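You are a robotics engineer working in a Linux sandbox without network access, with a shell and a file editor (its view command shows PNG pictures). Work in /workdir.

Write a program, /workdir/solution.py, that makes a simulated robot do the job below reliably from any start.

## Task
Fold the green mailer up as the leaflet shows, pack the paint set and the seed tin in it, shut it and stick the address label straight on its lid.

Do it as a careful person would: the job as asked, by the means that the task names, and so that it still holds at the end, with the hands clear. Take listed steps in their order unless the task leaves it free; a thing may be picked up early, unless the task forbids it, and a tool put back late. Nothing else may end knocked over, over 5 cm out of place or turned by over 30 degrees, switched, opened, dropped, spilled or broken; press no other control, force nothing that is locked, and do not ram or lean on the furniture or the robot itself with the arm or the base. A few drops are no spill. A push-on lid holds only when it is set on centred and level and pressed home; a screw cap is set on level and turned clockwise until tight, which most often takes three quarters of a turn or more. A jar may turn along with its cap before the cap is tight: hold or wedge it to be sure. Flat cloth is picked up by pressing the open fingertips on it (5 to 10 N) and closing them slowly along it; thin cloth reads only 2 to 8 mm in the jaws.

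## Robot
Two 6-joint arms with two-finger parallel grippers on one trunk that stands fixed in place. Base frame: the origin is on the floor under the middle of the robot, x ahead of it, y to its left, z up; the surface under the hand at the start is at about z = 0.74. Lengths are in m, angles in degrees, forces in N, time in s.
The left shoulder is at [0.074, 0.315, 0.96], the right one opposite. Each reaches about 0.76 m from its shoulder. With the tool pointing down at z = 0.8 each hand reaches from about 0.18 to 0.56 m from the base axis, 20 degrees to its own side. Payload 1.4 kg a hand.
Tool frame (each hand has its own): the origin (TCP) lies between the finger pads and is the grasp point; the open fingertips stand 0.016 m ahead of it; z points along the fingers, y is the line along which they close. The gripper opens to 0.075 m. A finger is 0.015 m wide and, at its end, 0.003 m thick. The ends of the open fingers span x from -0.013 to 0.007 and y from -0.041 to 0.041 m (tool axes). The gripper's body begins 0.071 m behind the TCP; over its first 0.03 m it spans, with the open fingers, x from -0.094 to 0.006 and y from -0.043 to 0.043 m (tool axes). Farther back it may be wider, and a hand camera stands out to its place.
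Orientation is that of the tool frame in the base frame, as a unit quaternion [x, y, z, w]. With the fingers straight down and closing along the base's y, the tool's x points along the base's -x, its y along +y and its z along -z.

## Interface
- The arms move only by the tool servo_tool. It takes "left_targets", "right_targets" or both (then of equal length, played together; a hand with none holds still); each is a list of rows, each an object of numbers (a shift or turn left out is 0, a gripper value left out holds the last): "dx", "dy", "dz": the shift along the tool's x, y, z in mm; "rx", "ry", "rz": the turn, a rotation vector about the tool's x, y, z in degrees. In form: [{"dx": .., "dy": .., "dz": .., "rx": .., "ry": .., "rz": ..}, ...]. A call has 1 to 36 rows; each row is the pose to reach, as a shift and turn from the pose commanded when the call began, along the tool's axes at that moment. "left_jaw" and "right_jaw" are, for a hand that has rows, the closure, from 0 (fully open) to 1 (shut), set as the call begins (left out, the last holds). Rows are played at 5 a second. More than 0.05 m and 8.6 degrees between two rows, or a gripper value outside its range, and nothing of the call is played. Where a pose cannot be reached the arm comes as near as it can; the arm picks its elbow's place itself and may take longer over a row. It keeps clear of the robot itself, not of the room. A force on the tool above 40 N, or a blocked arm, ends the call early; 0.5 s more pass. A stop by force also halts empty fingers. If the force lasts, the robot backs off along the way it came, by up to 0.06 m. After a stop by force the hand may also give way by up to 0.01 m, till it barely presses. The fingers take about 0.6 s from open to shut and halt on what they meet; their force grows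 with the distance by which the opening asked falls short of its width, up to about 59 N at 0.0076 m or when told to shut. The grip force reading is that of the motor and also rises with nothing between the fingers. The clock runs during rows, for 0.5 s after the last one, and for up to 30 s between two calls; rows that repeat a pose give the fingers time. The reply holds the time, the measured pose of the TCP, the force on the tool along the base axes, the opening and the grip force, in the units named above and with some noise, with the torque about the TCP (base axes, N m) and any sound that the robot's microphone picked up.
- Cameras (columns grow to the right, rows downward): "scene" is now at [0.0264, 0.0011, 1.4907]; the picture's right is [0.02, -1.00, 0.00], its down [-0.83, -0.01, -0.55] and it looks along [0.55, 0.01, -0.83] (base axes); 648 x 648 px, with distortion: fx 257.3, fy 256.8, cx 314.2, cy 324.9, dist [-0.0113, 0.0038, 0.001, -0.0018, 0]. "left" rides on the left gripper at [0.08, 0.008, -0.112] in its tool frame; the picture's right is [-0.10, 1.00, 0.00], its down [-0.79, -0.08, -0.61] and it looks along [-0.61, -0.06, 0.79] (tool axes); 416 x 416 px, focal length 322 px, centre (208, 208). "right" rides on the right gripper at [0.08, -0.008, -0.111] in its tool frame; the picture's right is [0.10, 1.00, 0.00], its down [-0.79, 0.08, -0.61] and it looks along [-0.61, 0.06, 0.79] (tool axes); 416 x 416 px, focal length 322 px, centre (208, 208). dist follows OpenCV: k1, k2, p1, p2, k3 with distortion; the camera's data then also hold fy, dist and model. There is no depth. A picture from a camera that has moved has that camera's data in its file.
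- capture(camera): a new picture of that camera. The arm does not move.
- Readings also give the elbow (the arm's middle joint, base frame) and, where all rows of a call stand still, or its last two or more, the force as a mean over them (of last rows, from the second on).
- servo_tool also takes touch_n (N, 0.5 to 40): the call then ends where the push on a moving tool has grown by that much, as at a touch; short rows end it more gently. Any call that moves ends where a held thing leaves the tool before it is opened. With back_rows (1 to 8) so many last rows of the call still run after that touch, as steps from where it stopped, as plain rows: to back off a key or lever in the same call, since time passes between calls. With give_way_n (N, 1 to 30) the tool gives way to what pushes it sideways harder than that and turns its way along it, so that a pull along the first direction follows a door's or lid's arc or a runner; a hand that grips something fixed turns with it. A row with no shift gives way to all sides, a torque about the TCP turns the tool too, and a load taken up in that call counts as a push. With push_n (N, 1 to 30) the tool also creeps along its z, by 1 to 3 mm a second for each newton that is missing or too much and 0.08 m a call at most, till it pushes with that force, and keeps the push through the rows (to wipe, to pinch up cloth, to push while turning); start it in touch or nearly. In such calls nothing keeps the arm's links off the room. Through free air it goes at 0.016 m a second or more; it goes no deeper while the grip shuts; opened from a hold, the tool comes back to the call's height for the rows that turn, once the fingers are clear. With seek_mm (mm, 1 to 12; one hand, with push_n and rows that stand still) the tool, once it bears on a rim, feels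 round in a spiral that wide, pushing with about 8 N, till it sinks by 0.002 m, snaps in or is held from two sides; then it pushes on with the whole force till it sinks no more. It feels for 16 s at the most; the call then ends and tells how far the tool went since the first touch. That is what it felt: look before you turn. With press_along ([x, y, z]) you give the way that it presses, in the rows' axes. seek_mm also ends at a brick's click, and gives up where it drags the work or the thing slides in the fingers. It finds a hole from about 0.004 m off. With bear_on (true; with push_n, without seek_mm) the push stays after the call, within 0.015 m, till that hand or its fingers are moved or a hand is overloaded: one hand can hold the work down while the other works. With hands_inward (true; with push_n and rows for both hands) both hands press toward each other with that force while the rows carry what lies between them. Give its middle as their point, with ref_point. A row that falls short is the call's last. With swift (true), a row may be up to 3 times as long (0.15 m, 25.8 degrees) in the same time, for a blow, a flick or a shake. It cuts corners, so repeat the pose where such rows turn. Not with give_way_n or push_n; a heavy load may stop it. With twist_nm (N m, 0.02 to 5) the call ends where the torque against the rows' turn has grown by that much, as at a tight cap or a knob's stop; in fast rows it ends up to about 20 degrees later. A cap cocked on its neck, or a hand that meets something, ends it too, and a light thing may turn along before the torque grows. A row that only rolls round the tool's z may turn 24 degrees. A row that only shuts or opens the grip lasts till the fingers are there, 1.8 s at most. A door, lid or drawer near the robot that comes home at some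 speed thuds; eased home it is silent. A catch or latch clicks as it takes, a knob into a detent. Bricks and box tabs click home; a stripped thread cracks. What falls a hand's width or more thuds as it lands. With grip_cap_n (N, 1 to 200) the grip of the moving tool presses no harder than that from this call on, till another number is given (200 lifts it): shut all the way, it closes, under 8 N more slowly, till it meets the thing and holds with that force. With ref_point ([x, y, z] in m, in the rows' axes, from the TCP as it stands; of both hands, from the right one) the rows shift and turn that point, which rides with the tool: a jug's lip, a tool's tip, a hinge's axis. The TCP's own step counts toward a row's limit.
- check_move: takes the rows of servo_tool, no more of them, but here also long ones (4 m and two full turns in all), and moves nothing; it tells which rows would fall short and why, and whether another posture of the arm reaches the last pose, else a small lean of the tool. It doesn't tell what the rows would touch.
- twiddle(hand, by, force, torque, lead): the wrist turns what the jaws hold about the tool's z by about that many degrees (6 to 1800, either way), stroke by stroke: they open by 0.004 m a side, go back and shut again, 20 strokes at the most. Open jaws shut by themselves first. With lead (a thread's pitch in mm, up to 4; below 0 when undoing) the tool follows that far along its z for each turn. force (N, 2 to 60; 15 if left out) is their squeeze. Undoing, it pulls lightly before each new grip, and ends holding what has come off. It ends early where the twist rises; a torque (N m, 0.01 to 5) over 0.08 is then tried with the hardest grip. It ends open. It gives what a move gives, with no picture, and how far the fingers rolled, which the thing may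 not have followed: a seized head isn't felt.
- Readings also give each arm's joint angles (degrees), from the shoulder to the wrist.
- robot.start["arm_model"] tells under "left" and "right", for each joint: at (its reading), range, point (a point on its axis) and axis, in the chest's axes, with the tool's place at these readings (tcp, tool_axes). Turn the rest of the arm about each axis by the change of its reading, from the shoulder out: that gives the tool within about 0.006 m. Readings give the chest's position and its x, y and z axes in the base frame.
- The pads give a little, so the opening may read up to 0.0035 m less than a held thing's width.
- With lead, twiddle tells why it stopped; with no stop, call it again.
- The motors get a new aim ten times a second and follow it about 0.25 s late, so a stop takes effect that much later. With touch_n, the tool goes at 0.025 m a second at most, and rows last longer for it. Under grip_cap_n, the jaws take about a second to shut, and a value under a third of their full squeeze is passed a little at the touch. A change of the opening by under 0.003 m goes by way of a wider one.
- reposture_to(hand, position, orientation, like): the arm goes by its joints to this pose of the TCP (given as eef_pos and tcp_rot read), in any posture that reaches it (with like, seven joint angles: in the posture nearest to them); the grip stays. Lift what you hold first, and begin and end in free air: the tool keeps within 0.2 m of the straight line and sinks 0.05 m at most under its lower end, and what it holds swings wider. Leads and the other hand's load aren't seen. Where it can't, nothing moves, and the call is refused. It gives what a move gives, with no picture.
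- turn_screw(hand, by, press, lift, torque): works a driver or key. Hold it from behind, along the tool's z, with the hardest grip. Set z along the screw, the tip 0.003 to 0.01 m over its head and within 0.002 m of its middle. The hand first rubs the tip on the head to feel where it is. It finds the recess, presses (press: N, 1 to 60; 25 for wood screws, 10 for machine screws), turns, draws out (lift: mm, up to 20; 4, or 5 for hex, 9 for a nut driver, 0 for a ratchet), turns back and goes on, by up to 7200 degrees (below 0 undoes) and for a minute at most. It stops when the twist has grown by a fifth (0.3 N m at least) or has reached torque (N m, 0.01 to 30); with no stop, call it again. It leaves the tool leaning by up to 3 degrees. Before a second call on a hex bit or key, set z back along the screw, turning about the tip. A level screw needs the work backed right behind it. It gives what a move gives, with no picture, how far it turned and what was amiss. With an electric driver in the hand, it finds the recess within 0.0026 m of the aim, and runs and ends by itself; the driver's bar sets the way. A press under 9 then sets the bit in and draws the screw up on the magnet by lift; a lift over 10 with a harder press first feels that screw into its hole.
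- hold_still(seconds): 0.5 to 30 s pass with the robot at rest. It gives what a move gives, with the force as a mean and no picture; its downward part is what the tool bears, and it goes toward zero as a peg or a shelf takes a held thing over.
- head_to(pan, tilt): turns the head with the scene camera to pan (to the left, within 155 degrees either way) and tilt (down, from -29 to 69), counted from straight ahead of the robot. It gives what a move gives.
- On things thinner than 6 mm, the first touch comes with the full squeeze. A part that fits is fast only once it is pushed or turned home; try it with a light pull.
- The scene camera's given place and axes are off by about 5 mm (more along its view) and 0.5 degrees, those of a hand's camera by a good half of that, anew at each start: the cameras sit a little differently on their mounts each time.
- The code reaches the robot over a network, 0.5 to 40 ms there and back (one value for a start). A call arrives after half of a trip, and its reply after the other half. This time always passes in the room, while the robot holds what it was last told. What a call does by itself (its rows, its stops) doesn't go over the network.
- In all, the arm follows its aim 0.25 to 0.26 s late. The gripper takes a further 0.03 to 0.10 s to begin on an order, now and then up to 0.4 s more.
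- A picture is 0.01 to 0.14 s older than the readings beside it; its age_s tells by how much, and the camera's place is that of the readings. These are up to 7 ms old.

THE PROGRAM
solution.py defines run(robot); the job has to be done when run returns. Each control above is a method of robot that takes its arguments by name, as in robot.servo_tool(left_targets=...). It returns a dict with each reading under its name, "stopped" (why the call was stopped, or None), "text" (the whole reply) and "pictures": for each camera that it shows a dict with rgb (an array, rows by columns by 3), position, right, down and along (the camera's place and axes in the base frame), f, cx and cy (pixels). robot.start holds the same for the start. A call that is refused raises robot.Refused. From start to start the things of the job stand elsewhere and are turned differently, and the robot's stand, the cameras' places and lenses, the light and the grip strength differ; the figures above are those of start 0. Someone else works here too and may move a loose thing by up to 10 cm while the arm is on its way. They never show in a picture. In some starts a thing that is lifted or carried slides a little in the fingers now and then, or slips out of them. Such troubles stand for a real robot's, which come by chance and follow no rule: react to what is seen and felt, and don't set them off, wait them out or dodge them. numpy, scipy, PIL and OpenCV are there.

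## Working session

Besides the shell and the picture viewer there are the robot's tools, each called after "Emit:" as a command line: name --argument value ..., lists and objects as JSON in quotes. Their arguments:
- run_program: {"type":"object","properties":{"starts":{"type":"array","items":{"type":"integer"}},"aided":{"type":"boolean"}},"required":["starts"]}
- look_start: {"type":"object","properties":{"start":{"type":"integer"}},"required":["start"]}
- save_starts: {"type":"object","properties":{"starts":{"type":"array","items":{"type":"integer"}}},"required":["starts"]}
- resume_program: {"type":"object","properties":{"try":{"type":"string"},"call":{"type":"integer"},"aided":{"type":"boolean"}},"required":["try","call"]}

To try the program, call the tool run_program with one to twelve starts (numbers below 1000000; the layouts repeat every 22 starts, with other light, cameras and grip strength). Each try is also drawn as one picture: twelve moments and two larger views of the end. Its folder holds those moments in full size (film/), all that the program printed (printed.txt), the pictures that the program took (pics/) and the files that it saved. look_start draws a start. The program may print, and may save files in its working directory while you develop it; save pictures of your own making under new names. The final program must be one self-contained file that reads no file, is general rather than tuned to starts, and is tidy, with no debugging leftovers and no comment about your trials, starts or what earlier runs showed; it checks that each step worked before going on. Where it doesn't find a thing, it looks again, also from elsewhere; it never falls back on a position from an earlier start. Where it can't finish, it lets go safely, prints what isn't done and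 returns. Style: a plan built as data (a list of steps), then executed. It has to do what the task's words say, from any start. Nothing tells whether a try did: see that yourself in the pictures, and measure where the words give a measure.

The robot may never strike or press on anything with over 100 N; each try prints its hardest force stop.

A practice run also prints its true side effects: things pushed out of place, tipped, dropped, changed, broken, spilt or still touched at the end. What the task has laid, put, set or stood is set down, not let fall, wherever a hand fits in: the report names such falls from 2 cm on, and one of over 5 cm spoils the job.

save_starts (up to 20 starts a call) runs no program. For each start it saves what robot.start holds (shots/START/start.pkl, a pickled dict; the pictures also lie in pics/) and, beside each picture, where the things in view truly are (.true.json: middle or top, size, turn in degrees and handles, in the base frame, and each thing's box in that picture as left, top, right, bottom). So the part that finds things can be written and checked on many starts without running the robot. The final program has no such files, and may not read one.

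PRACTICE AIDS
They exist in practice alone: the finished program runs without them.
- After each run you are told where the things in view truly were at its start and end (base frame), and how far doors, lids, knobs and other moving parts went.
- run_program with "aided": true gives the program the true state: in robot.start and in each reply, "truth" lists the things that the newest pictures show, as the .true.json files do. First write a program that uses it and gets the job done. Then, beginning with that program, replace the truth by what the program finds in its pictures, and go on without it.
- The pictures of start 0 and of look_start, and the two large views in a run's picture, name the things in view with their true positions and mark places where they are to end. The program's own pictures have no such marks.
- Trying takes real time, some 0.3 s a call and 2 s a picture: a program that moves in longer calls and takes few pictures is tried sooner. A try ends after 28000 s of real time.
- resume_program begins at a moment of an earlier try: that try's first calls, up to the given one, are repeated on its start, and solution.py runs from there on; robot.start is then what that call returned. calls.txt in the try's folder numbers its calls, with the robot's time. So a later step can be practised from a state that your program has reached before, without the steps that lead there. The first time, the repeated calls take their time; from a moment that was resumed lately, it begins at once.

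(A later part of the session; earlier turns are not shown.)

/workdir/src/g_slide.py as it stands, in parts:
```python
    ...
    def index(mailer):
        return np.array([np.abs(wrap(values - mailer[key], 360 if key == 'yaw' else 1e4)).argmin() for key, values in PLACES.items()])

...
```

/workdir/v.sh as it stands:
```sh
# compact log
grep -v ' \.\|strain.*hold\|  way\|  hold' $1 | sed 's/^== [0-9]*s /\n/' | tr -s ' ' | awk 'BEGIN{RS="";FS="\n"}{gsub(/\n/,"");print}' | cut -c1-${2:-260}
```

```bash
cd /workdir; cat > w.sh <<'E'
# troubles only
for d in runs/$1*; do echo "### ${d#runs/}"; sh v.sh $d/out.txt 2000 | grep -v calibrate | grep 'While\|FAILED\|GAVE\|Error\|ALL DONE\|RETRY' | sed 's/While trying to [^:]*:/!!/g' | cut -c1-${2:-300} | head -${3:-4}; done
E
sh w.sh 071 330 3
```

```text
### 071_start0
#191 crease_front left  strain 1.3 -> slide 400 30 -85 (7s) seen x=392 y=19 yaw=-87 Ri=2 | seen x=401 y=29 |!! right hand would fall short: row 18, 19 (row 18: the arm would meet the robot's body; short by 0.006 m and 2.0 degrees; no clear posture reaches the last pose from here; it does with the tool turned by [-11.0, 4.0, -9.0
#241 crease_front left RETRY strain 1.3 !! right hand would fall short: row 18, 19 (row 18: the arm would meet the robot's body; short by 0.006 m and 2.0 degrees; no clear posture reaches the last pose from here; it does with the tool turned by [-11.0, 4.0, -9.0] degrees about the base axes) seen | seen | FAILED
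#253 crease_front left RETRY strain 1.3 !! right hand would fall short: row 18, 19 (row 18: the arm would meet the robot's body; short by 0.006 m and 2.0 degrees; no clear posture reaches the last pose from here; it does with the tool turned by [-11.0, 4.0, -9.0] degrees about the base axes) seen | seen | FAILED
### 071_start1
#223 crease_front left  strain 1.4 -> slide 410 20 -80 (6s) seen x=392 y=13 yaw=-87 F=6 B=12 lid=-24 tuck=9 Lfe=21 Lbe=19 Rbe=18 Rw=8 | x-56 y+52 yaw-104 F+6 B+12 lid-24 tuck+8 Lfe+21 Lbe+19 Lo+33 Li-45 Lw+137 Rw+8 seen x=413 yaw=-82 | x-60 y+46 yaw-104 F+6 B+14 lid-27 tuck+10 Lfe+19 Lbe+22 Lo+32 Li-45 Lw+138 Rw+8 seen x=410 Lbe
#290 crease_front left RETRY strain 1.4  seen y=17 Lfe=25 | x-62 y+47 yaw-104 F+6 B+13 lid-25 tuck+8 Lfe+24 Lbe+26 Lo+30 Li-42 Lw+137 Rw+8 seen B=4 lid=-14 tuck=12 Lfe=21 Lbe=44 Li=-36 Rfe=-1 Rbe=22 Rw=15 | x-62 y+45 yaw-103 F+6 lid-14 tuck+11 Lfe+21 Lbe+44 Lo+31 Li-36 Lw+140 Rw+15 FAILED
#313 crease_front left RETRY strain 1.4  seen B=1 lid=-10 Lfe=15 Li=-42 Ro=-41 | x-60 y+46 yaw-103 F+7 lid-10 tuck+11 Lfe+15 Lo+33 Li-42 Lw+135 Rw+15 seen Lfe=20 Li=-37 | x-61 y+46 yaw-103 F+6 lid-13 tuck+11 Lfe+20 Lo+31 Li-37 Lw+136 Rw+14 FAILED
### 071_start10
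#694 roll_side left  strain 0.6  stop 1142.6 stopped in row 2 (left hand): the held thing left the tool; the commanded pose is now the ['roll_side', 'follow'] seen y=-55 F=84 B=82 Lfe=94 Lbe=85 Lo=50 Lt=90 Rbe=68 Ri=12 | Lfe+8 Li-62 Lt+58 seen Lt=37 Li=78 | Lt+6 FAILED
#743 roll_side left RETRY strain 0.3  stop 1196.2 stopped in row 3 (left hand): the held thing left the tool; the commanded pose is now the ['perform', 'roll_side'] stop 1200.0 stopped in row 3 (left hand): the held thing left the tool; the commanded pose is now the ['roll_side', 'follow'] seen x=415 y=-108 Lfe=91 Lo=24 Lt=90 Li
#796 roll_side left RETRY strain 0.6  seen x=411 Lbe=90 Lo=49 Lt=90 Li=-4 Lw=30 Rbe=72 Ro=3 Ri=19 | Li-89 Lt+86 seen Lfe=94 Lbe=96 Lt=37 Li=120 | Lfe+7 Lbe+7 Li+35 Lt+33 FAILED
### 071_start11
#764 roll_side left  strain 0.3  stop 1267.6 stopped in row 2 (left hand): the held thing left the tool; the commanded pose is now the ['roll_side', 'follow'] seen y=-38 F=86 B=83 Lfe=90 Lo=49 Lt=90 Rfe=85 Rbe=81 | Li-60 Lt+58 seen Lbe=102 Lt=37 Li=80 | Lbe+16 FAILED
#813 roll_side left RETRY strain 0.3  seen y=-42 lid=-4 Lbe=85 Lt=90 Li=8 Lw=33 Rfe=88 | Li-75 Lt+72 seen Lt=37 Li=66 | Li-17 Lt+19 FAILED
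#856 roll_side left RETRY strain 0.3  stop 1378.2 stopped in row 3 (left hand): the held thing left the tool; the commanded pose is now the ['perform', 'roll_side'] seen x=389 y=-37 B=79 Lo=36 Lt=90 Li=-14 Rfe=79 Rbe=75 Ri=23 | Li-81 Lt+78 seen Lt=37 Li=43 | Li-24 Lt+25 FAILED
### 071_start2
#98 prise_wing left  strain 99.0 -> slide 340 -10 -90 (1s) seen x=365 y=43 yaw=306 B=-8 lid=6 Lfe=7 Lbe=29 Lo=32 Li=15 Lw=14 Rbe=28 Ro=4 Ri=5 Rw=125 | x-24 y-68 yaw+467 B-8 Lfe+7 Lo+32 Rw+125!! right hand would fall short: row 21, 22, 23, 24, 25 (row 21: the arm would meet the robot's body; short by 0.006 m and 0.0 degrees; no c
#141 prise_wing left  strain 1.9 -> slide 330 70 -90 (8s) seen x=328 y=58 yaw=-76 F=1 B=9 lid=-12 tuck=-5 Lfe=-5 Lbe=5 Lo=5 Li=145 Lw=-23 Rfe=-5 Rbe=38 Ro=12 Rw=129 | x-59 y-40 yaw-251 B+9 lid-12 tuck-6 Lw-23 Rfe-5 Rbe+38 Ro+12 Rw+129 seen x=319 y=68 yaw=-85 F=-5 B=28 lid=-37 tuck=9 Lbe=1 Lo=8 Li=141 Rfe=4 Rbe=28 Ri=2 Rw=151 | x
#239 prise_wing left RETRY strain 1.4 -> slide 340 -10 -90 (1s) seen x=338 y=11 yaw=-87 B=29 lid=-40 Lfe=-3 Lbe=-21 Lo=10 Li=152 Lw=-22 Rfe=-5 Rbe=10 Ri=2 Rw=161 | x-56 y-33 yaw-252 F+6 B+29 lid-40 Lw-22 Rfe-6 Ro+5 Rw+160 seen F=11 Lfe=-9 Rbe=15 Ri=-2 | x-57 y-33 yaw-252 F+10 B+30 lid-42 Lw-23 Rfe-6 Ro+8 Rw+158 seen Rw=156 | x-5
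### 071_start3
#602 prise_side right  strain 0.1  seen y=-27 F=80 Li=21 | seen | Ri-5 FAILED
#659 prise_side right RETRY strain 0.1  seen Ri=-3 | seen | FAILED
#696 prise_side right RETRY strain 0.1  seen | seen | FAILED
### 071_start4
#100 prise_wing left  strain 99.0 -> slide 340 -10 -100 (1s) seen x=396 y=67 yaw=222 | seen x=363 y=25 yaw=-117 | seen x=354 y=11 yaw=-111 | seen x=347 y=5 yaw=-107 | seen | seen | seen y=1 yaw=-104 | seen | seen | seen |!! the mailer does not follow the fingers seen | seen | FAILED
#991 roll_side left  strain 99.0 -> slide 410 60 -80  seen x=414 yaw=-88 Ri=22 | Li-34 Lt+36 seen y=64 yaw=-84 | Li-34 Lt+36 seen F=84 B=84 Lfe=92 Lo=46 Lt=90 Lw=33 Rbe=82 | Li-57 Lt+58 seen Lo=50 Lt=37 Li=77 | FAILED
#1074 roll_side left RETRY strain 1.1  seen x=426 y=49 yaw=-92 Lfe=86 Lt=90 Li=-0 Ri=19 | Li-80 Lt+75 seen Lt=37 Li=63 Rbe=86 | Li-17 Lt+22 FAILED
### 071_start5
#100 prise_wing left  strain 3.0 -> slide 340 -10 -95 (1s)!! left hand would fall short: row 11, 12, 13, 14, 15, 16, 17, 18, 19, 20, 21, 22, 23, 24 (row 11: the arm would meet the robot's body; short by 0.004 m and 0.0 degrees; another posture of the arm reaches the last pose) seen x=524 y=26 yaw=76 | seen | FAILED
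#122 prise_wing left  strain 3.1 -> slide 340 -10 -95 (1s)!! left hand would fall short: row 11, 12, 13, 14, 15, 16, 17, 18, 19, 20, 21, 22, 23, 24 (row 11: the arm would meet the robot's body; short by 0.004 m and 0.0 degrees; another posture of the arm reaches the last pose) seen | seen | FAILED
#150 prise_wing left  strain 3.1 -> slide 340 -10 -95 (1s)!! left hand would fall short: row 11, 12, 13, 14, 15, 16, 17, 18, 19, 20, 21, 22, 23, 24 (row 11: the arm would meet the robot's body; short by 0.004 m and 0.0 degrees; another posture of the arm reaches the last pose) seen | seen | FAILED
### 071_start6
#796 roll_side left  strain 0.8  seen F=86 B=81 Lfe=93 Lbe=88 Lo=50 Lt=90 | Lfe+6 Li-60 Lt+58 seen Lfe=101 Lbe=33 Lt=37 Li=161 | Lfe+14 Li+80 FAILED
#839 roll_side left RETRY strain 0.8  seen x=395 y=-73 yaw=-100 lid=-4 Lfe=95 Lbe=85 Lt=90 Li=20 Lw=35 | Lfe+8 Li-61 Lt+57 seen Lfe=102 Lbe=35 Lt=37 Li=156 | Lfe+15 Li+75 FAILED
#882 roll_side left RETRY strain 0.4  seen x=400 y=-111 yaw=-106 Lfe=92 Lbe=87 Lt=90 Li=19 Lw=30 | tuck+5 Li-61 Lt+58 seen Lfe=99 Lbe=35 Lt=37 Li=158 | tuck+5 Lfe+12 Li+78 FAILED
### 071_start7
#678 prise_side right  strain 3.4 -> slide 410 70 -100 (2s) seen x=416 y=63 yaw=-98 B=76 Li=30 | seen | seen | FAILED
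#750 prise_side right RETRY strain 0.6  seen y=69 Ri=21 |
#813 raise_side left  strain 0.5  seen Lbe=79 Lo=31 Lt=37 | Li-33 Lt+36 seen Lt=0 Li=62 | FAILED
### 071_start8
#825 roll_side left  strain 0.6  seen x=405 y=17 F=84 B=84 lid=-3 Lfe=100 Lbe=105 Lt=90 Li=25 Rfe=84 | tuck+5 Lfe+11 Lbe+22 Li-54 Lt+57 seen Lbe=12 Lo=49 Lt=37 Li=155 | Lfe+12 Lbe-70 Li+76 FAILED
#870 roll_side left RETRY strain 0.6  seen x=415 y=-21 Lt=90 Li=20 | tuck+6 Lfe+10 Li-56 Lt+58 seen Lt=37 Li=155 | Lfe+10 Li+79 FAILED
#915 roll_side left RETRY strain 0.6  seen x=421 y=-61 yaw=-96 Lfe=96 Lbe=88 Lt=90 Li=17 | Li-58 Lt+58 seen Lfe=102 Lbe=12 Lt=37 Li=155 | Li+80 FAILED
### 071_start9
#330 stand_front left  strain 0.5 -> slide 390 60 -100 (9s) seen Ro=0 | seen | seen x=385 Ri=-1 | seen | seen | seen | seen | seen | seen | seen |!! the mailer does not follow the fingers seen | seen | FAILED
#531 stand_front left  strain 0.5 -> slide 390 60 -100 (9s) seen | seen B=41 | seen | seen | seen | seen | seen x=388 | seen | seen | seen |!! the mailer does not follow the fingers seen | seen | FAILED
#732 stand_front left  strain 0.5 -> slide 390 60 -100 (9s) seen | seen | seen | seen | seen | seen | seen | seen | seen | seen |!! the mailer does not follow the fingers seen | seen | FAILED
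```

```bash
cd /workdir && cat > s.sh <<'E'
# section of a log: run mark
awk -v m="#$2 " '/^== /{p=index($0,m)>0} p' runs/$1*/out.txt | cut -c1-${3:-170}
E
sh s.sh 071_start8 825; grep -l roll_side dev/f*.py; ls runs | sed -n '40,75p' | tr '\n' ' '; diff <(sed -n '/^def roll_side/,/^def raise_side/p' src_v1/g*.py) <(sed -n '/^def roll_side/,/^def raise_side/p' src/g_fold.py)
```

```text
== 1371s #825 roll_side left 
  strain 0.6 
1376 #829  .roll_side r[79,0,66] e[1,-3,-1] F[-0.5,0.6,-6.3] w61 
1383 #833  .follow l[-153,-1,56] e[0,0,1] F[0.6,0.3,-0.8] w42 
1385 #835  .follow l[-113,-3,65] e[0,-1,-1] F[0.9,0.1,-1.0] w42 
1386 #837  .follow l[-86,-4,60] e[1,-2,-2] F[-0.2,-0.3,-1.9] w42 
1387 #839  .roll_side r[78,0,61] e[-1,0,2] F[0.0,0.3,-7.7] w40 
1389 #841  .follow l[-92,-5,50] e[-6,-4,-7] F[-0.9,-0.4,-3.5] w37 
1390 #843  .follow l[-89,-3,52] e[-3,-2,-1] F[-1.0,1.8,-4.8] w33 
1391 #845  .follow l[-88,-3,49] e[-1,-2,-1] F[-3.8,0.6,-3.5] w28 
1392 #847  .follow l[-89,-3,45] e[-3,-1,-1] F[-3.3,0.5,-1.6] w22 
1393 #849  .follow l[-85,-1,44] e[1,1,2] F[0.3,1.0,-1.3] w20 
1394 #851  .follow l[-82,4,30] e[2,6,8] F[0.8,1.7,-3.2] w28 
1407 #855  .wait l[-89,3,29] e[-6,5,6] F[2.0,2.2,-4.3] w8 r[79,0,58] e[0,0,-1] F[0.2,0.0,-7.2] w28 y=16 F=87 Lfe=90 Lbe=90 Lo=90 Lt=58 Li=122 Rbe=88 Rt=2
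1410 #859  .unpress l[-86,-2,92] e[-2,0,-1] F[0.0,-0.3,0.4] w30 
1412 #861  .unpress r[78,0,85] e[-1,0,1] F[0.1,0.1,-0.1] w29 
  seen x=405 y=17 F=84 B=84 lid=-3 Lfe=100 Lbe=105 Lt=90 Li=25 Rfe=84 | tuck+5 Lfe+11 Lbe+22 Li-54 Lt+57
  seen Lbe=12 Lo=49 Lt=37 Li=155 | Lfe+12 Lbe-70 Li+76
  FAILED
dev/f10.py
dev/f11.py
042_start16 043_start16 044_start16 045_start16 046_start16 047_start16 048_start16 049_start16 050_start16 051_start16 052_start16 053_start16 054_start16 055_start16 056_start16 057_start16 058_start16 059_start16 060_start16 061_start16 062_start16 063_start16 064_start16 065_start16 066_start16 067_start16 068_start16 069_start1 069_start10 069_start11 069_start19 069_start2 069_start4 070_start0 070_start1 070_start10 21c21,24
<         drawn = draw_ears(cell, OTHER[hand], states[-1], ways[-3:])
---
>         (spread, drawn), cost = plan_drawing(cell, OTHER[hand], states[-1], ways[-3:])
>         yield max(worst, cost)
>         cell.travel(OTHER[hand], above(spread.pose, 15), spread.opening)
>         cell.move({OTHER[hand]: [spread, Way(spread.pose, drawn.force * 0.8)]}, speed=0.025)
23a27
>         yield max(worst, cost)
24a29
>     cell.clicks = 0
29d33
<         probe(cell, 'drawn', OTHER[hand])
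33d36
<     probe(cell, 'squeezed', hand)
37d39
<     cell.mailer.update(dict.fromkeys(names, 90))
```

```bash
cd /workdir && for f in $(grep -l squeezed runs/0[45]*/out.txt | tail -4); do echo "## $f"; grep -n -B12 -A3 squeezed $f | cut -c1-140 | cut -d' ' -f2- | tail -17; done; cat dev/f11.py
```

```text
## runs/048_start16/out.txt
#681 == raised 
    misfit Li-10 Ri-6
strain 0.30 hold [lean20@-60 cam@-44] [45. -0.] push [lean30@-135 cam@162] [lean40@-144 cam@158] [lean30@-135 cam@162]
#703 dwelt l[-55,-59,49] e[0,-3,-2] F[-0.1,0.4,0.6] w0 F=91
#718 == sqf 
    misfit Li-9 Ri-6
1 25.981192518808207 0.4760473830469961 [lean30@-22 cam@-14]
#729 f l[-218,-10,31] e[14,-10,56] F[8.0,8.6,-17.7] w71 F=84
#730 x l[-218,-10,31] e[14,-10,56] F[8.0,8.6,-17.7] w71 
#730 == rolled 
#734 sq25 l[-231,-9,1] e[1,-8,26] F[6.8,5.9,-10.1] w0 
#738 sq60 l[-231,-9,1] e[1,-8,26] F[6.8,5.9,-10.1] w0 
#738 == squeezed 
## runs/049_start16/out.txt
#803 f l[-87,-7,68] e[-2,-6,-8] F[1.4,-0.3,-0.4] w72 Lfe=97 Lbe=95 Lo=91 Lt=13 Li=42
#806 f l[-77,-3,63] e[1,-2,-2] F[-0.2,-0.5,-1.1] w72 Lfe=99 Lbe=97 Lt=16 Li=54
#809 f l[-74,2,60] e[2,3,5] F[-0.1,-0.2,-1.5] w68 Lfe=96 Lbe=95 Li=66
#812 f l[-76,2,52] e[0,3,4] F[0.2,0.4,-2.8] w62 Lfe=90 Lbe=90 Li=86
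#815 f l[-85,1,39] e[-6,2,-2] F[-1.3,-1.8,-0.6] w53 Lfe=89 Lbe=89 Lo=88 Lt=15 Li=116
#818 f l[-79,2,39] e[2,3,3] F[-0.8,-0.1,-1.2] w41 Lt=13 Li=120
#821 f l[-81,4,36] e[4,5,5] F[-0.3,0.4,-0.8] w29 Lo=90 Lt=17 Li=130
#824 f l[-83,3,34] e[10,4,5] F[-1.1,0.1,-0.6] w24 Lt=28 Li=128
#825 x l[-83,3,34] e[10,4,5] F[-1.1,0.1,-0.6] w24 
#825 == rolled 
#829 sq25 l[-89,3,34] e[4,4,5] F[0.1,0.4,-1.4] w10 Lt=51 Li=124
#833 sq60 l[-90,3,34] e[3,4,4] F[0.4,0.4,-1.7] w8 Lt=56
#833 == squeezed 
## runs/058_start16/out.txt
#828 == rright Lw=22 Rbe=84 Ro=48 Rt=44 Ri=23
    misfit Lfe+8 Lt+9 Rt-7 Ri+6
2 0.07 [lean35@-87 cam@-91]
#839 f r[146,-2,57] e[-1,-1,0] F[0.1,0.1,0.3] w42 y=16 B=88 Lbe=90
#842 f r[112,-2,64] e[-1,-1,0] F[-1.0,1.0,-1.1] w42 Rbe=88 Ro=72 Rt=51
#845 f r[88,-3,56] e[1,-2,-4] F[0.2,-0.1,-1.6] w42 Rfe=90 Rbe=90 Ro=90 Rt=67 Ri=28
#848 f r[92,-4,52] e[7,-2,-5] F[-0.5,1.3,-5.7] w37 Ro=88 Rt=92 Ri=35
#851 f r[92,-2,50] e[6,-1,-4] F[2.1,0.8,-5.2] w34 Rt=96 Ri=44
#854 f r[93,-2,48] e[6,-1,-2] F[3.5,0.8,-4.2] w30 Ri=57
#857 f r[90,-1,46] e[3,0,0] F[3.5,0.7,-2.2] w22 Ri=65
#860 f r[83,1,45] e[-3,3,3] F[0.3,0.3,-0.2] w20 Ri=61
#863 f r[79,4,28] e[-5,6,5] F[0.4,-0.3,-0.4] w28 
#867 squeezed r[85,4,27] e[1,6,5] F[-1.4,0.5,-2.3] w9 Ro=90 Rt=72 Ri=108
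#882 == oright y=18 Rt=76 Ri=103
    misfit Lfe+5 Lt+8 Rfe+6 Rt+14 tuck+5
74 0.18 [lean60@-0 cam@-131]
QUIET=['a']
def main(cell):
    h='right'
    QUIET.append('f')
    do(cell,'r'+h,raise_side,h)
    QUIET.pop()
    assert cell.mailer[h+' outer wall']>30
    do(cell,'o'+h,roll_side,h)
    do(cell,'s'+h,seat_side,h)
```

```bash
cd /workdir && for r in 052 053 054 055 056 057; do echo "## $r"; cut -c1-130 runs/${r}_*/out.txt | grep -v misfit | tail -24; done | tail -90; head -8 runs/058*/out.txt | cut -c1-140;  tail -5 runs/058*/out.txt | cut -c1-140
```

```text
## 052
best 4 0.03 [lean45@-92 cam@-88]
best 2 1.28 [lean45@0 cam@180]
1161 #789 on r[80,1,67] e[1,-1,1] F[-0.8,0.3,-3.9] w62 x=406 y=10 yaw=-96 F=84 B=80 Li=23 Rfe=90 Rbe=85 Ri=17
1162 #792 drawn r[81,1,61] e[2,1,-1] F[-0.7,-0.2,-7.7] w41 F=89 B=87
1168 #797 f l[-171,-3,45] e[1,-1,0] F[-0.1,-0.5,-0.0] w41 Lfe=85 Lbe=85 Lo=42
1170 #800 f l[-140,0,66] e[-8,1,-4] F[2.7,0.3,0.0] w41 Lfe=87 Lbe=87 Lo=69 Lt=-4 Li=8 Lw=25 Rfe=92 Rbe=88
1171 #803 f l[-103,-12,60] e[-2,-10,-12] F[3.5,0.6,-1.3] w41 x=401 y=-15 yaw=-93 F=92 Lfe=89 Lbe=88 Lo=76 Li=-7 Lw=28 Rfe=126 Rbe=
1172 #806 f l[-89,-15,55] e[0,-14,-12] F[3.6,1.6,-5.6] w42 y=-20 yaw=-91 B=89 Lo=85 Lt=-8 Li=-11 Lw=47 Rbe=124
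1173 #809 f l[-87,-14,56] e[-1,-12,-6] F[4.9,5.9,-12.7] w42 Lo=89 Lw=59
1176 #813 sq25 l[-98,-37,22] e[-12,-36,-39] F[1.3,1.5,-2.1] w0 Lo=61 Lt=2 Li=4
1178 #817 sq60 l[-98,-37,22] e[-12,-36,-39] F[1.3,1.5,-2.1] w0 
1178 #817 == sqleft 
[('main', 1404), ('do', 1391), ('seat_side', 1263)] AssertionError()
## 053
best 4 0.03 [lean45@-92 cam@-88]
best 2 1.26 [lean45@0 cam@180]
1161 #789 on r[79,0,64] e[0,-2,0] F[0.0,0.4,-5.8] w51 x=406 y=10 yaw=-96 F=83 B=80 Li=23 Rfe=91 Rbe=87 Ri=17
1167 #794 f l[-171,-2,45] e[1,-1,0] F[-0.0,0.0,-0.0] w42 Lfe=85 Lbe=85 Lo=42
1168 #797 f l[-134,-4,69] e[-1,-2,-1] F[1.8,1.0,-1.2] w42 Lo=72 Lw=22
1170 #800 f l[-100,-8,67] e[1,-6,-5] F[2.5,0.7,-1.1] w42 Lfe=97 Lbe=94 Lo=91 Lt=9 Li=33
1171 #803 drawn r[80,0,59] e[1,0,0] F[-0.4,-0.2,-7.8] w34 Lfe=92 Lbe=91
1172 #806 f l[-87,-1,67] e[2,0,0] F[0.5,-1.2,-2.6] w42 y=8 Lfe=90 Lt=16 Li=50 Rfe=93
1173 #809 f l[-86,0,64] e[0,1,2] F[0.4,-0.1,-3.3] w42 Lt=21 Li=59
1174 #812 f l[-87,0,62] e[-1,1,3] F[0.6,1.2,-5.5] w39 Lt=23 Li=75
1175 #815 f l[-96,0,52] e[-10,2,-3] F[-1.2,-0.7,-4.4] w34 Lbe=89 Lo=87 Lt=21 Li=117
1176 #818 f l[-93,1,52] e[-6,2,1] F[-1.7,0.9,-4.8] w29 Lt=20 Li=123
1177 #821 f l[-90,2,49] e[-4,3,2] F[-2.1,-0.1,-2.1] w22 y=11 Lo=89 Li=132 Rfe=89 Rbe=85
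1178 #824 f l[-88,3,47] e[0,4,7] F[1.1,2.6,-4.1] w15 Lt=26 Li=134
1180 #828 sq25 l[-88,3,47] e[0,4,7] F[1.4,2.6,-4.4] w13 Lt=34 Li=131
1182 #832 sq60 l[-90,3,47] e[-2,4,7] F[1.7,2.8,-4.6] w10 x=408 Lt=47 Li=127
1182 #832 == sqleft 
[('main', 1407), ('do', 1394), ('seat_side', 1266)] AssertionError()
## 054
1019 #660 f l[-86,-1,84] e[0,-1,-2] F[0.8,-0.3,-0.1] w0 Lfe=90 Lbe=90 Lo=90 Li=32
1020 #663 f l[-73,-1,79] e[-5,-1,-3] F[4.8,1.1,-2.5] w0 Lfe=131 Lbe=107 Lo=96 Lt=12 Li=40
1020 #666 f l[-68,-1,74] e[-5,-1,-4] F[4.7,1.2,-5.7] w0 F=76 Lfe=140 Lbe=116 Lo=99 Lt=20 Li=46
1021 #669 f l[-68,0,71] e[-4,0,-3] F[1.9,-0.0,-7.2] w0 F=74 Lfe=132 Lt=29 Li=49
1022 #672 f l[-77,1,72] e[0,1,-2] F[-0.6,0.2,-7.3] w0 Lfe=100 Lbe=99 Lo=93 Lt=31
1023 #675 f l[-93,0,71] e[-1,0,-1] F[0.1,0.3,-8.1] w0 Lfe=85 Lbe=85 Lo=77 Lt=48
1032 #677 dwelt l[-95,0,69] e[-2,0,-3] F[0.5,0.5,-7.8] w0 Lo=76 Lt=58 Li=44
1046 #688 == rleft Lo=51 Lt=32 Li=27
best 4 0.03 [lean45@-92 cam@-88]
best 2 1.24 [lean45@0 cam@-180]
1052 #693 on r[79,3,68] e[0,-2,-1] F[1.0,-0.3,-5.5] w75 B=66 Rbe=86
1057 #698 f l[-145,-2,59] e[1,-1,0] F[-0.3,-0.6,-0.1] w42 Lo=54
1058 #701 f l[-115,-2,66] e[-1,-1,0] F[1.4,0.7,-1.5] w42 Lo=77
1059 #704 f l[-89,-2,60] e[-2,-1,-2] F[1.5,0.6,-3.6] w42 Lfe=95 Lbe=96 Lo=90 Lt=46 Li=37
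1062 #707 drawn r[79,2,59] e[0,2,0] F[0.2,-0.0,-7.2] w31 Lfe=90 Lbe=90
1064 #710 f l[-93,-2,52] e[-8,-1,-5] F[0.3,0.6,-5.0] w37 Lo=86 Lt=76 Li=46
1064 #713 f l[-94,-2,51] e[-9,0,-2] F[-0.5,1.6,-5.8] w33 Lt=84 Li=51
1066 #716 f l[-96,-1,50] e[-10,0,0] F[-2.0,1.5,-6.0] w28 y=13 Lo=88 Lt=91 Li=56 Rfe=86 Rbe=82
1067 #719 f l[-95,1,47] e[-8,3,1] F[-1.9,0.7,-3.2] w24 y=16 Li=58 Rfe=82 Rbe=77
1069 #722 f l[-93,2,45] e[-5,3,4] F[1.4,1.5,-2.7] w16 Li=71 Rfe=80 Rbe=75
1071 #726 sq25 l[-92,2,45] e[-4,3,4] F[1.3,1.5,-2.7] w16 Lo=90 Li=73
1072 #730 sq60 l[-92,2,45] e[-4,3,4] F[1.3,1.3,-2.7] w16 Lt=87 Li=77
1072 #730 == sqleft 
[('main', 1414), ('do', 1399), ('seat_side', 1271)] AssertionError()
## 055
1076 #735 down-18 l[-86,6,29] e[-3,7,7] F[1.6,0.8,-2.7] w28 x=409 y=17 yaw=-96 F=85 Lfe=90 Lbe=90 Lo=90 Lt=89 Li=66 Rfe=80 Rbe=75
1078 #739 sq15 l[-89,6,29] e[-6,7,7] F[1.9,0.7,-2.7] w21 Li=74 Lw=22
1080 #743 sq60 l[-89,7,29] e[-7,8,7] F[2.1,0.6,-2.9] w9 y=11 Lt=71 Li=109 Rfe=87 Rbe=82
1083 #748 down-30 l[-84,0,13] e[-1,1,3] F[1.1,2.0,-3.1] w30 Lt=70
1086 #752 sq15 l[-89,0,13] e[-6,2,3] F[1.8,1.9,-3.3] w9 Lt=72 Rfe=89 Rbe=84
1088 #756 sq60 l[-89,0,13] e[-6,2,3] F[1.9,2.2,-3.4] w9 
1088 #756 == sq2 
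1089 #760 open l[-83,1,14] e[-1,2,4] F[0.9,1.9,-2.7] w30 Li=106
## 056
best 0 0.9 [lean40@180 cam@-0]
   sound 1098.0 heard: click, click
1098 #766 p2 l[-66,-3,68] e[-3,-3,-1] F[1.5,0.9,-2.3] w20 x=410 y=10 yaw=-96 F=85 Lfe=90 Lo=90 Lt=82 Li=98 Lw=22 Rfe=89 Rbe=84
1100 #768 == pressed B=88
1106 #777 == off Ri=17
## 057
best 20 0.23 [lean50@-165 cam@-27]
1115 #783 ridge l[-66,-4,67] e[-2,0,-4] F[0.3,-0.1,-12.3] w0 x=409 y=10 yaw=-96 F=85 B=88 Lfe=90 Lbe=90 Lo=90 Lt=84 Li=96 Lw=22 Rf
1122 #792 == sleft Ri=17
   hold0 0.7 [lean30@-112 cam@-104] J3:57 lid#31:12 ap52 sag89
raise_side strain 0.71 hold [lean30@-112 cam@-104] [-30.  -0.] push [lean30@-68 cam@-164] [lean30@-22 cam@-146]
JOLT row 4 (right hand): the force ['raise_side', 'stroke', 'follow', 'move']
1156 #810 dwelt r[223,0,7] e[18,1,-3] F[-10.0,5.9,-8.0] w0 
1170 #823 == rright 
[('main', 1428)] AssertionError()
   way2 0.7 [lean50@-30 cam@-168] J6:20 table#31:6 ap208 sag0
   hold0 0.7 [lean30@-112 cam@-104] J3:57 lid#31:12 ap52 sag89
raise_side strain 1.18 hold [lean30@-112 cam@-104] [-30.  -0.] push [lean30@-45 cam@-176] [lean40@-36 cam@-158] [lean30@-22 cam@-146]
JOLT row 5 (right hand): the force ['raise_side', 'stroke', 'follow', 'move']
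1151 #815 dwelt r[96,-1,70] e[3,0,-2] F[-0.9,0.1,-7.1] w0 x=410 y=11 yaw=-95 F=85 Lfe=90 Lo=90 Lt=81 Li=98 Rfe=86 Rbe=87 Ro=68 Rt=77 Ri=34
1165 #828 == rright Lw=22 Rbe=84 Ro=48 Rt=44 Ri=23
     misfit Lfe+8 Lt+9 Rt-7 Ri+6
best 2 0.07 [lean35@-87 cam@-91]
best 74 0.18 [lean60@-0 cam@-131]
   sound 1231.2 heard: click, click
1235 #888 ridge r[66,-11,73] e[0,-1,-1] F[0.3,0.4,-12.8] w0 Rt=80 Ri=99
1242 #897 == sright 
     misfit Lfe+6 Lt+8 Rfe+5 Rbe+10 Rt+10
```

```bash
cd /workdir && for s in 8 4; do m=$(grep 'raise_side left' runs/071_start$s/out.txt | head -1 | sed 's/.*#\([0-9]*\).*/\1/'); sh s.sh 071_start$s $m 140; done
```

```text
== 1310s #778 raise_side left 
raise_side strain 0.28 hold [lean20@-60 cam@-76] [30. -0.] push [lean60@-167 cam@-84] [lean70@-158 cam@-70] [lean60@-154 cam@-62]
  strain 0.3 
1329 #784  .press r[31,-2,5] e[1,-2,-2] F[0.2,-0.1,-14.6] w0 
1335 #788  .follow l[-236,-1,7] e[1,-1,-1] F[-0.4,-0.2,0.2] w0 
1336 #790  .follow l[-209,-1,10] e[0,0,1] F[-0.1,0.0,0.1] w0 
1338 #792  .follow l[-187,-1,42] e[1,-1,2] F[0.9,0.5,1.1] w0 
1339 #794  .follow l[-168,0,66] e[1,0,1] F[1.6,0.9,0.8] w0 
1340 #796  .follow l[-141,-1,85] e[2,-1,3] F[1.4,-0.1,-0.4] w0 
1341 #798  .follow l[-112,-1,93] e[2,-1,5] F[1.1,0.1,-1.7] w0 
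1343 #800  .follow l[-82,-1,92] e[4,-1,6] F[0.0,0.1,-1.6] w0 
1344 #802  .follow l[-67,-2,83] e[3,-2,0] F[0.8,0.1,-2.6] w0 
1344 #804  .follow l[-64,-2,76] e[1,-2,-2] F[0.8,0.1,-3.9] w0 
1345 #806  .follow l[-66,-1,72] e[-1,-1,-2] F[0.9,0.3,-4.3] w0 
1346 #808  .follow l[-79,-1,69] e[-2,-1,-4] F[-0.0,-0.2,-4.4] w0 
1347 #810  .follow l[-93,-1,69] e[-1,-1,-2] F[-0.2,-0.3,-5.7] w0 
1356 #812  .wait l[-93,-1,69] e[-1,-1,-2] F[-0.1,-0.3,-5.7] w0 r[32,-2,4] e[2,-2,-2] F[0.2,-0.2,-14.5] w0 Lo=70 Lt=12 Li=98 Ro=0
1358 #814  .stroke l[-149,1,80] e[-1,1,0] F[0.3,-0.1,-0.3] w0 
1360 #816  .unpress r[30,1,32] e[0,1,0] F[-0.2,0.3,-0.3] w0 
  seen Lfe=93 Lo=44 Lt=37 | Li-34 Lt+34
== 1576s #948 raise_side left 
raise_side strain 0.37 hold [lean20@-60 cam@-76] [30.  0.] push [lean60@-167 cam@-84] [lean60@-167 cam@-76] [lean60@-154 cam@-62]
  strain 0.4 
1593 #952  .press r[32,-3,4] e[2,-3,-3] F[0.5,-0.0,-14.4] w0 
1598 #956  .follow l[-236,-1,7] e[0,-1,-1] F[-0.2,0.4,-0.1] w0 
1600 #958  .follow l[-210,0,8] e[0,0,0] F[0.0,0.3,0.1] w0 
1601 #960  .follow l[-187,2,43] e[2,2,3] F[0.6,0.4,0.3] w0 
1603 #962  .follow l[-169,1,65] e[0,1,0] F[0.7,-0.1,0.5] w0 
1604 #964  .follow l[-145,0,82] e[-2,1,0] F[2.2,0.7,-0.6] w0 
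1605 #966  .follow l[-110,0,91] e[3,0,3] F[1.3,-0.2,-0.6] w0 
1606 #968  .follow l[-82,1,89] e[3,1,3] F[0.1,-0.2,-1.2] w0 
1608 #970  .follow l[-66,-4,81] e[3,-4,-1] F[0.4,-0.1,-2.2] w0 
1609 #972  .follow l[-62,-5,74] e[3,-4,-4] F[-0.2,0.0,-2.6] w0 
1610 #974  .follow l[-64,-4,73] e[0,-4,-1] F[0.6,1.0,-2.5] w0 
1611 #976  .follow l[-76,-4,70] e[1,-4,-3] F[-0.7,0.2,-2.5] w0 
1612 #978  .follow l[-91,-4,70] e[2,-4,-1] F[-0.6,0.4,-3.1] w0 
1620 #980  .wait l[-91,-4,70] e[2,-4,-1] F[-0.5,0.4,-3.2] w0 r[32,-3,4] e[2,-3,-3] F[0.4,-0.1,-14.4] w0 Lfe=87 Lbe=81 Lo=66 Lt=10 Li=101 Ro=
1622 #982  .stroke l[-149,-1,78] e[0,-1,-1] F[-0.2,-0.6,0.0] w0 
1625 #984  .unpress r[28,0,33] e[-2,0,1] F[0.2,0.2,-0.3] w0 
  seen Lo=38 Lt=37 | Li-34 Lt+36
```

```bash
cd /workdir && grep -n '[LR]t=1[0-9][0-9]' runs/0[0-6]*/out.txt runs/0[0-3]*/printed.txt 2>/dev/null | cut -c1-170 | awk -F: '{c[$1]++; if(c[$1]<=7) print}' | head -40
```

```text
(no output)
```

```bash
cd /workdir && sh s.sh 071_start3 602 110 | cut -d' ' -f4- | head -20; grep -n 'prise_side' runs/071_start8/out.txt;  m=$(grep 'prise_side left' runs/071_start8/out.txt | head -1 | sed 's/.*#\([0-9]*\).*/\1/'); sh s.sh 071_start8 $m 120 | cut -d' ' -f4- | head -18
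```

```text
prise_side right 
0.1 
.press l[-42,-4,3] e[-2,-4,-3] F[0.1,0.0,-14.5] w0 
.prise r[223,1,5] e[12,-4,0] F[-4.4,1.0,-6.1] w30 
.prise r[201,4,8] e[-10,0,3] F[-9.1,0.3,-0.9] w30 l[-39,-5,4] e[1,-5,-2] F[3.3,0.3,-14.8] w0 
.prise r[196,6,19] e[-9,2,4] F[-9.5,0.2,-0.9] w31 
.prise r[193,6,28] e[-9,1,4] F[-9.3,0.1,-2.7] w31 
.prise r[190,5,34] e[-8,1,2] F[-8.9,-0.3,-2.8] w31 
.prise r[188,5,39] e[-7,1,1] F[-8.5,-0.3,-3.5] w31 
.prise r[156,-4,44] e[-37,-8,3] F[-1.5,0.4,-0.7] w30 
.wait l[-41,-5,4] e[-1,-5,-2] F[3.2,-0.0,-14.6] w0 r[154,-3,45] e[-39,-7,4] F[-1.1,0.4,-0.9] w30 y=
.prise r[228,3,20] e[1,-1,-1] F[0.1,-0.3,1.2] w30 l[-44,-4,3] e[-4,-4,-3] F[0.3,-0.0,-14.5] w0 
.prise r[223,2,5] e[12,-3,0] F[-3.9,0.9,-6.4] w30 
.prise r[197,2,8] e[-14,-2,3] F[-7.2,0.4,-0.8] w31 l[-41,-5,4] e[-1,-5,-2] F[3.3,0.1,-14.7] w0 
.prise r[195,2,19] e[-10,-2,4] F[-8.8,0.9,-1.8] w31 
.prise r[193,2,27] e[-9,-2,2] F[-8.6,0.2,-1.8] w31 
.prise r[191,2,32] e[-9,-2,1] F[-8.3,-0.1,-2.0] w31 
.prise r[189,2,37] e[-8,-2,1] F[-8.3,0.1,-2.8] w31 
.prise r[161,-2,44] e[-34,-6,5] F[-2.5,0.4,-1.5] w30 
.wait l[-41,-5,4] e[-1,-5,-2] F[3.3,0.0,-14.7] w0 r[155,0,46] e[-39,-4,7] F[-1.4,0.4,-1.6] w30 
199:== 1157s #644 prise_side left 
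226:== 1232s #707 prise_side right 
245:   stop 1276.9 stopped in row 5 (right hand): the force on the tool passed its limit at 40 N (the reading ['prise_side', 'prise']
prise_side left 
0.1 
.press r[41,-2,4] e[1,-2,-1] F[0.1,-0.0,-14.8] w0 
.prise l[-212,0,5] e[0,-5,0] F[1.7,0.6,-4.3] w30 
.prise l[-203,2,7] e[8,-3,2] F[9.3,0.4,-0.9] w31 r[38,-3,5] e[-2,-3,-1] F[-3.2,0.1,-15.1] w0 
.prise l[-200,3,17] e[5,-1,3] F[10.1,0.5,-0.8] w31 
.prise l[-196,3,24] e[6,-1,2] F[10.0,0.4,-1.9] w31 
.prise l[-194,3,30] e[6,-2,1] F[9.7,0.1,-2.4] w31 
.prise l[-193,2,34] e[5,-2,0] F[9.6,-0.0,-2.7] w31 
.prise l[-191,2,38] e[5,-2,1] F[9.7,0.0,-3.5] w31 
.prise l[-190,2,40] e[4,-2,0] F[9.5,-0.3,-3.2] w31 
.prise l[-188,2,43] e[4,-2,1] F[9.9,0.0,-4.2] w31 
.prise l[-184,2,47] e[5,-2,3] F[10.1,0.4,-5.3] w30 
.prise l[-181,2,51] e[5,-2,3] F[9.8,0.4,-6.4] w30 
.prise l[-175,2,56] e[7,-2,5] F[9.7,0.7,-7.7] w30 
.wait l[-174,2,56] e[8,-2,6] F[9.6,0.8,-8.1] w30 r[39,-3,5] e[-1,-3,-1] F[-3.3,0.2,-15.1] w0 y=1 F=79 Lt=8 Li
.prise l[-227,4,28] e[-1,0,0] F[0.0,-0.0,0.0] w30 r[42,-2,4] e[2,-2,-1] F[-0.0,-0.2,-14.8] w0 
.prise l[-212,1,5] e[0,-3,0] F[1.8,0.6,-4.2] w30 
```

```bash
cd /workdir && sh s.sh 071_start9 330 150 | head -8; sh s.sh 071_start4 100 150 | head -14;  m=$(grep 'prise_wing left' runs/071_start1/out.txt | head -1 | sed 's/.*#\([0-9]*\).*/\1/'); sh s.sh 071_start1 $m 170 | head -6; grep -h -A1 'slide [0-9]' runs/071_start{3,6,8,10,11}/out.txt >/dev/null; for s in 6 11; do sh v.sh runs/071_start$s/out.txt 130 | grep slide; done
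```

```text
== 589s #330 stand_front left 
stand_front strain 0.48 hold [lean30@22 cam@-34] [30. 22.] push [lean30@-135 cam@176] [lean40@-108 cam@-172] [lean50@-105 cam@-175] [lean40@-108 cam@-
  strain 0.5 -> slide 390 60 -100 (9s)
626 #338  .slide l[-121,18,4] e[-32,-28,0] F[6.9,5.6,-12.3] w0 r[158,16,7] e[0,12,2] F[2.3,0.4,-4.0] w0 
628 #340  .slide l[-123,18,35] e[-3,0,1] F[0.4,-0.1,-0.2] w0 r[157,15,38] e[-1,-1,1] F[0.3,0.3,-0.5] w0 
  seen Ro=0 |
657 #357  .slide l[-121,19,5] e[-32,-26,0] F[6.9,5.6,-12.3] w0 r[153,16,7] e[-6,12,2] F[3.2,0.1,-3.1] w0 
659 #359  .slide l[-123,20,37] e[-2,0,2] F[0.4,0.1,-1.1] w0 r[152,15,37] e[-1,-1,1] F[0.2,0.2,-0.3] w0 
== 160s #100 prise_wing left 
  strain 99.0 -> slide 340 -10 -100 (1s)
196 #108  .slide l[54,195,6] e[0,-4,1] F[-1.6,3.7,-6.6] w0 r[-142,150,6] e[-4,9,1] F[-0.8,1.5,-6.4] w0 
198 #110  .slide l[54,193,36] e[0,-1,0] F[0.2,0.0,0.0] w0 r[-141,148,37] e[1,-2,1] F[-0.1,0.3,-0.2] w0 
  seen x=396 y=67 yaw=222 |
238 #129  .slide l[129,46,6] e[-3,-3,2] F[2.8,3.4,-7.2] w0 r[18,213,5] e[11,8,0] F[1.3,1.0,-5.7] w0 
240 #131  .slide l[127,45,36] e[-2,-1,0] F[0.2,0.2,-0.3] w0 r[17,210,36] e[0,-3,1] F[0.1,0.3,-0.2] w0 
  seen x=363 y=25 yaw=-117 |
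278 #152  .slide l[84,6,6] e[-5,-3,1] F[3.9,2.0,-7.1] w0 r[37,202,6] e[9,3,1] F[1.2,1.3,-6.8] w0 
280 #154  .slide l[84,7,36] e[0,1,0] F[0.0,-0.1,0.0] w0 r[36,202,35] e[-1,0,-1] F[0.2,0.1,0.4] w0 
  seen x=354 y=11 yaw=-111 |
316 #175  .slide l[64,-4,6] e[-9,-7,1] F[4.9,1.2,-8.4] w0 r[35,195,6] e[4,-4,1] F[-2.7,-1.9,-6.4] w0 
318 #177  .slide l[62,-4,36] e[-1,0,0] F[0.1,-0.2,-0.0] w0 r[36,196,36] e[1,1,1] F[-0.4,-0.0,-0.3] w0 
  seen x=347 y=5 yaw=-107 |
== 183s #106 prise_wing left 
  strain 3.5 -> slide 340 -10 -90 (1s)
   stop 213.9 stopped in row 3 (right hand): the force on the tool passed its limit at 40 N (the reading ['prepare', 'slide']
250 #122  .slide l[-24,27,2] e[45,104,-3] F[-6.4,-16.6,-16.8] w0 r[-213,55,6] e[5,-2,2] F[-4.3,-2.6,-1.4] w0 
254 #124  .slide l[-24,27,31] e[0,0,0] F[0.1,0.3,0.3] w0 r[-209,56,38] e[4,1,1] F[-3.1,0.1,3.2] w0 
  seen x=370 y=28 yaw=-112 F=13 B=5 lid=-12 Lfe=23 Lbe=27 Lo=10 Li=-15 Lw=119 Rfe=16 Rbe=28 Ro=-18 Ri=67 Rw=9 | x-33 y+77 yaw-108 F+13 lid-12 Lfe+23 Lbe+26 Lo+10 Li-15 Lw
#96 prise_wing left  strain 2.0 -> slide 340 -10 -90 (1s) seen x=369 y=-16 yaw=-74 | seen x=357 yaw=-81 | seen x=345 yaw=-86 | see
#245 crease_front left  strain 1.3 -> slide 400 -10 -85 (7s) seen x=386 | seen x=393 | seen x=382 y=-28 yaw=-91 F=33 Lw=36 |
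#96 prise_wing left  strain 4.2 -> slide 340 -10 -90 (1s) seen x=367 y=-11 yaw=-83 Li=-4 Ri=-4 | seen x=352 yaw=-86 | seen x=346 |
#220 crease_front left  strain 1.3 -> slide 400 -10 -85 (8s) seen x=394 | seen x=379 y=-27 F=34 Lw=36 |
```

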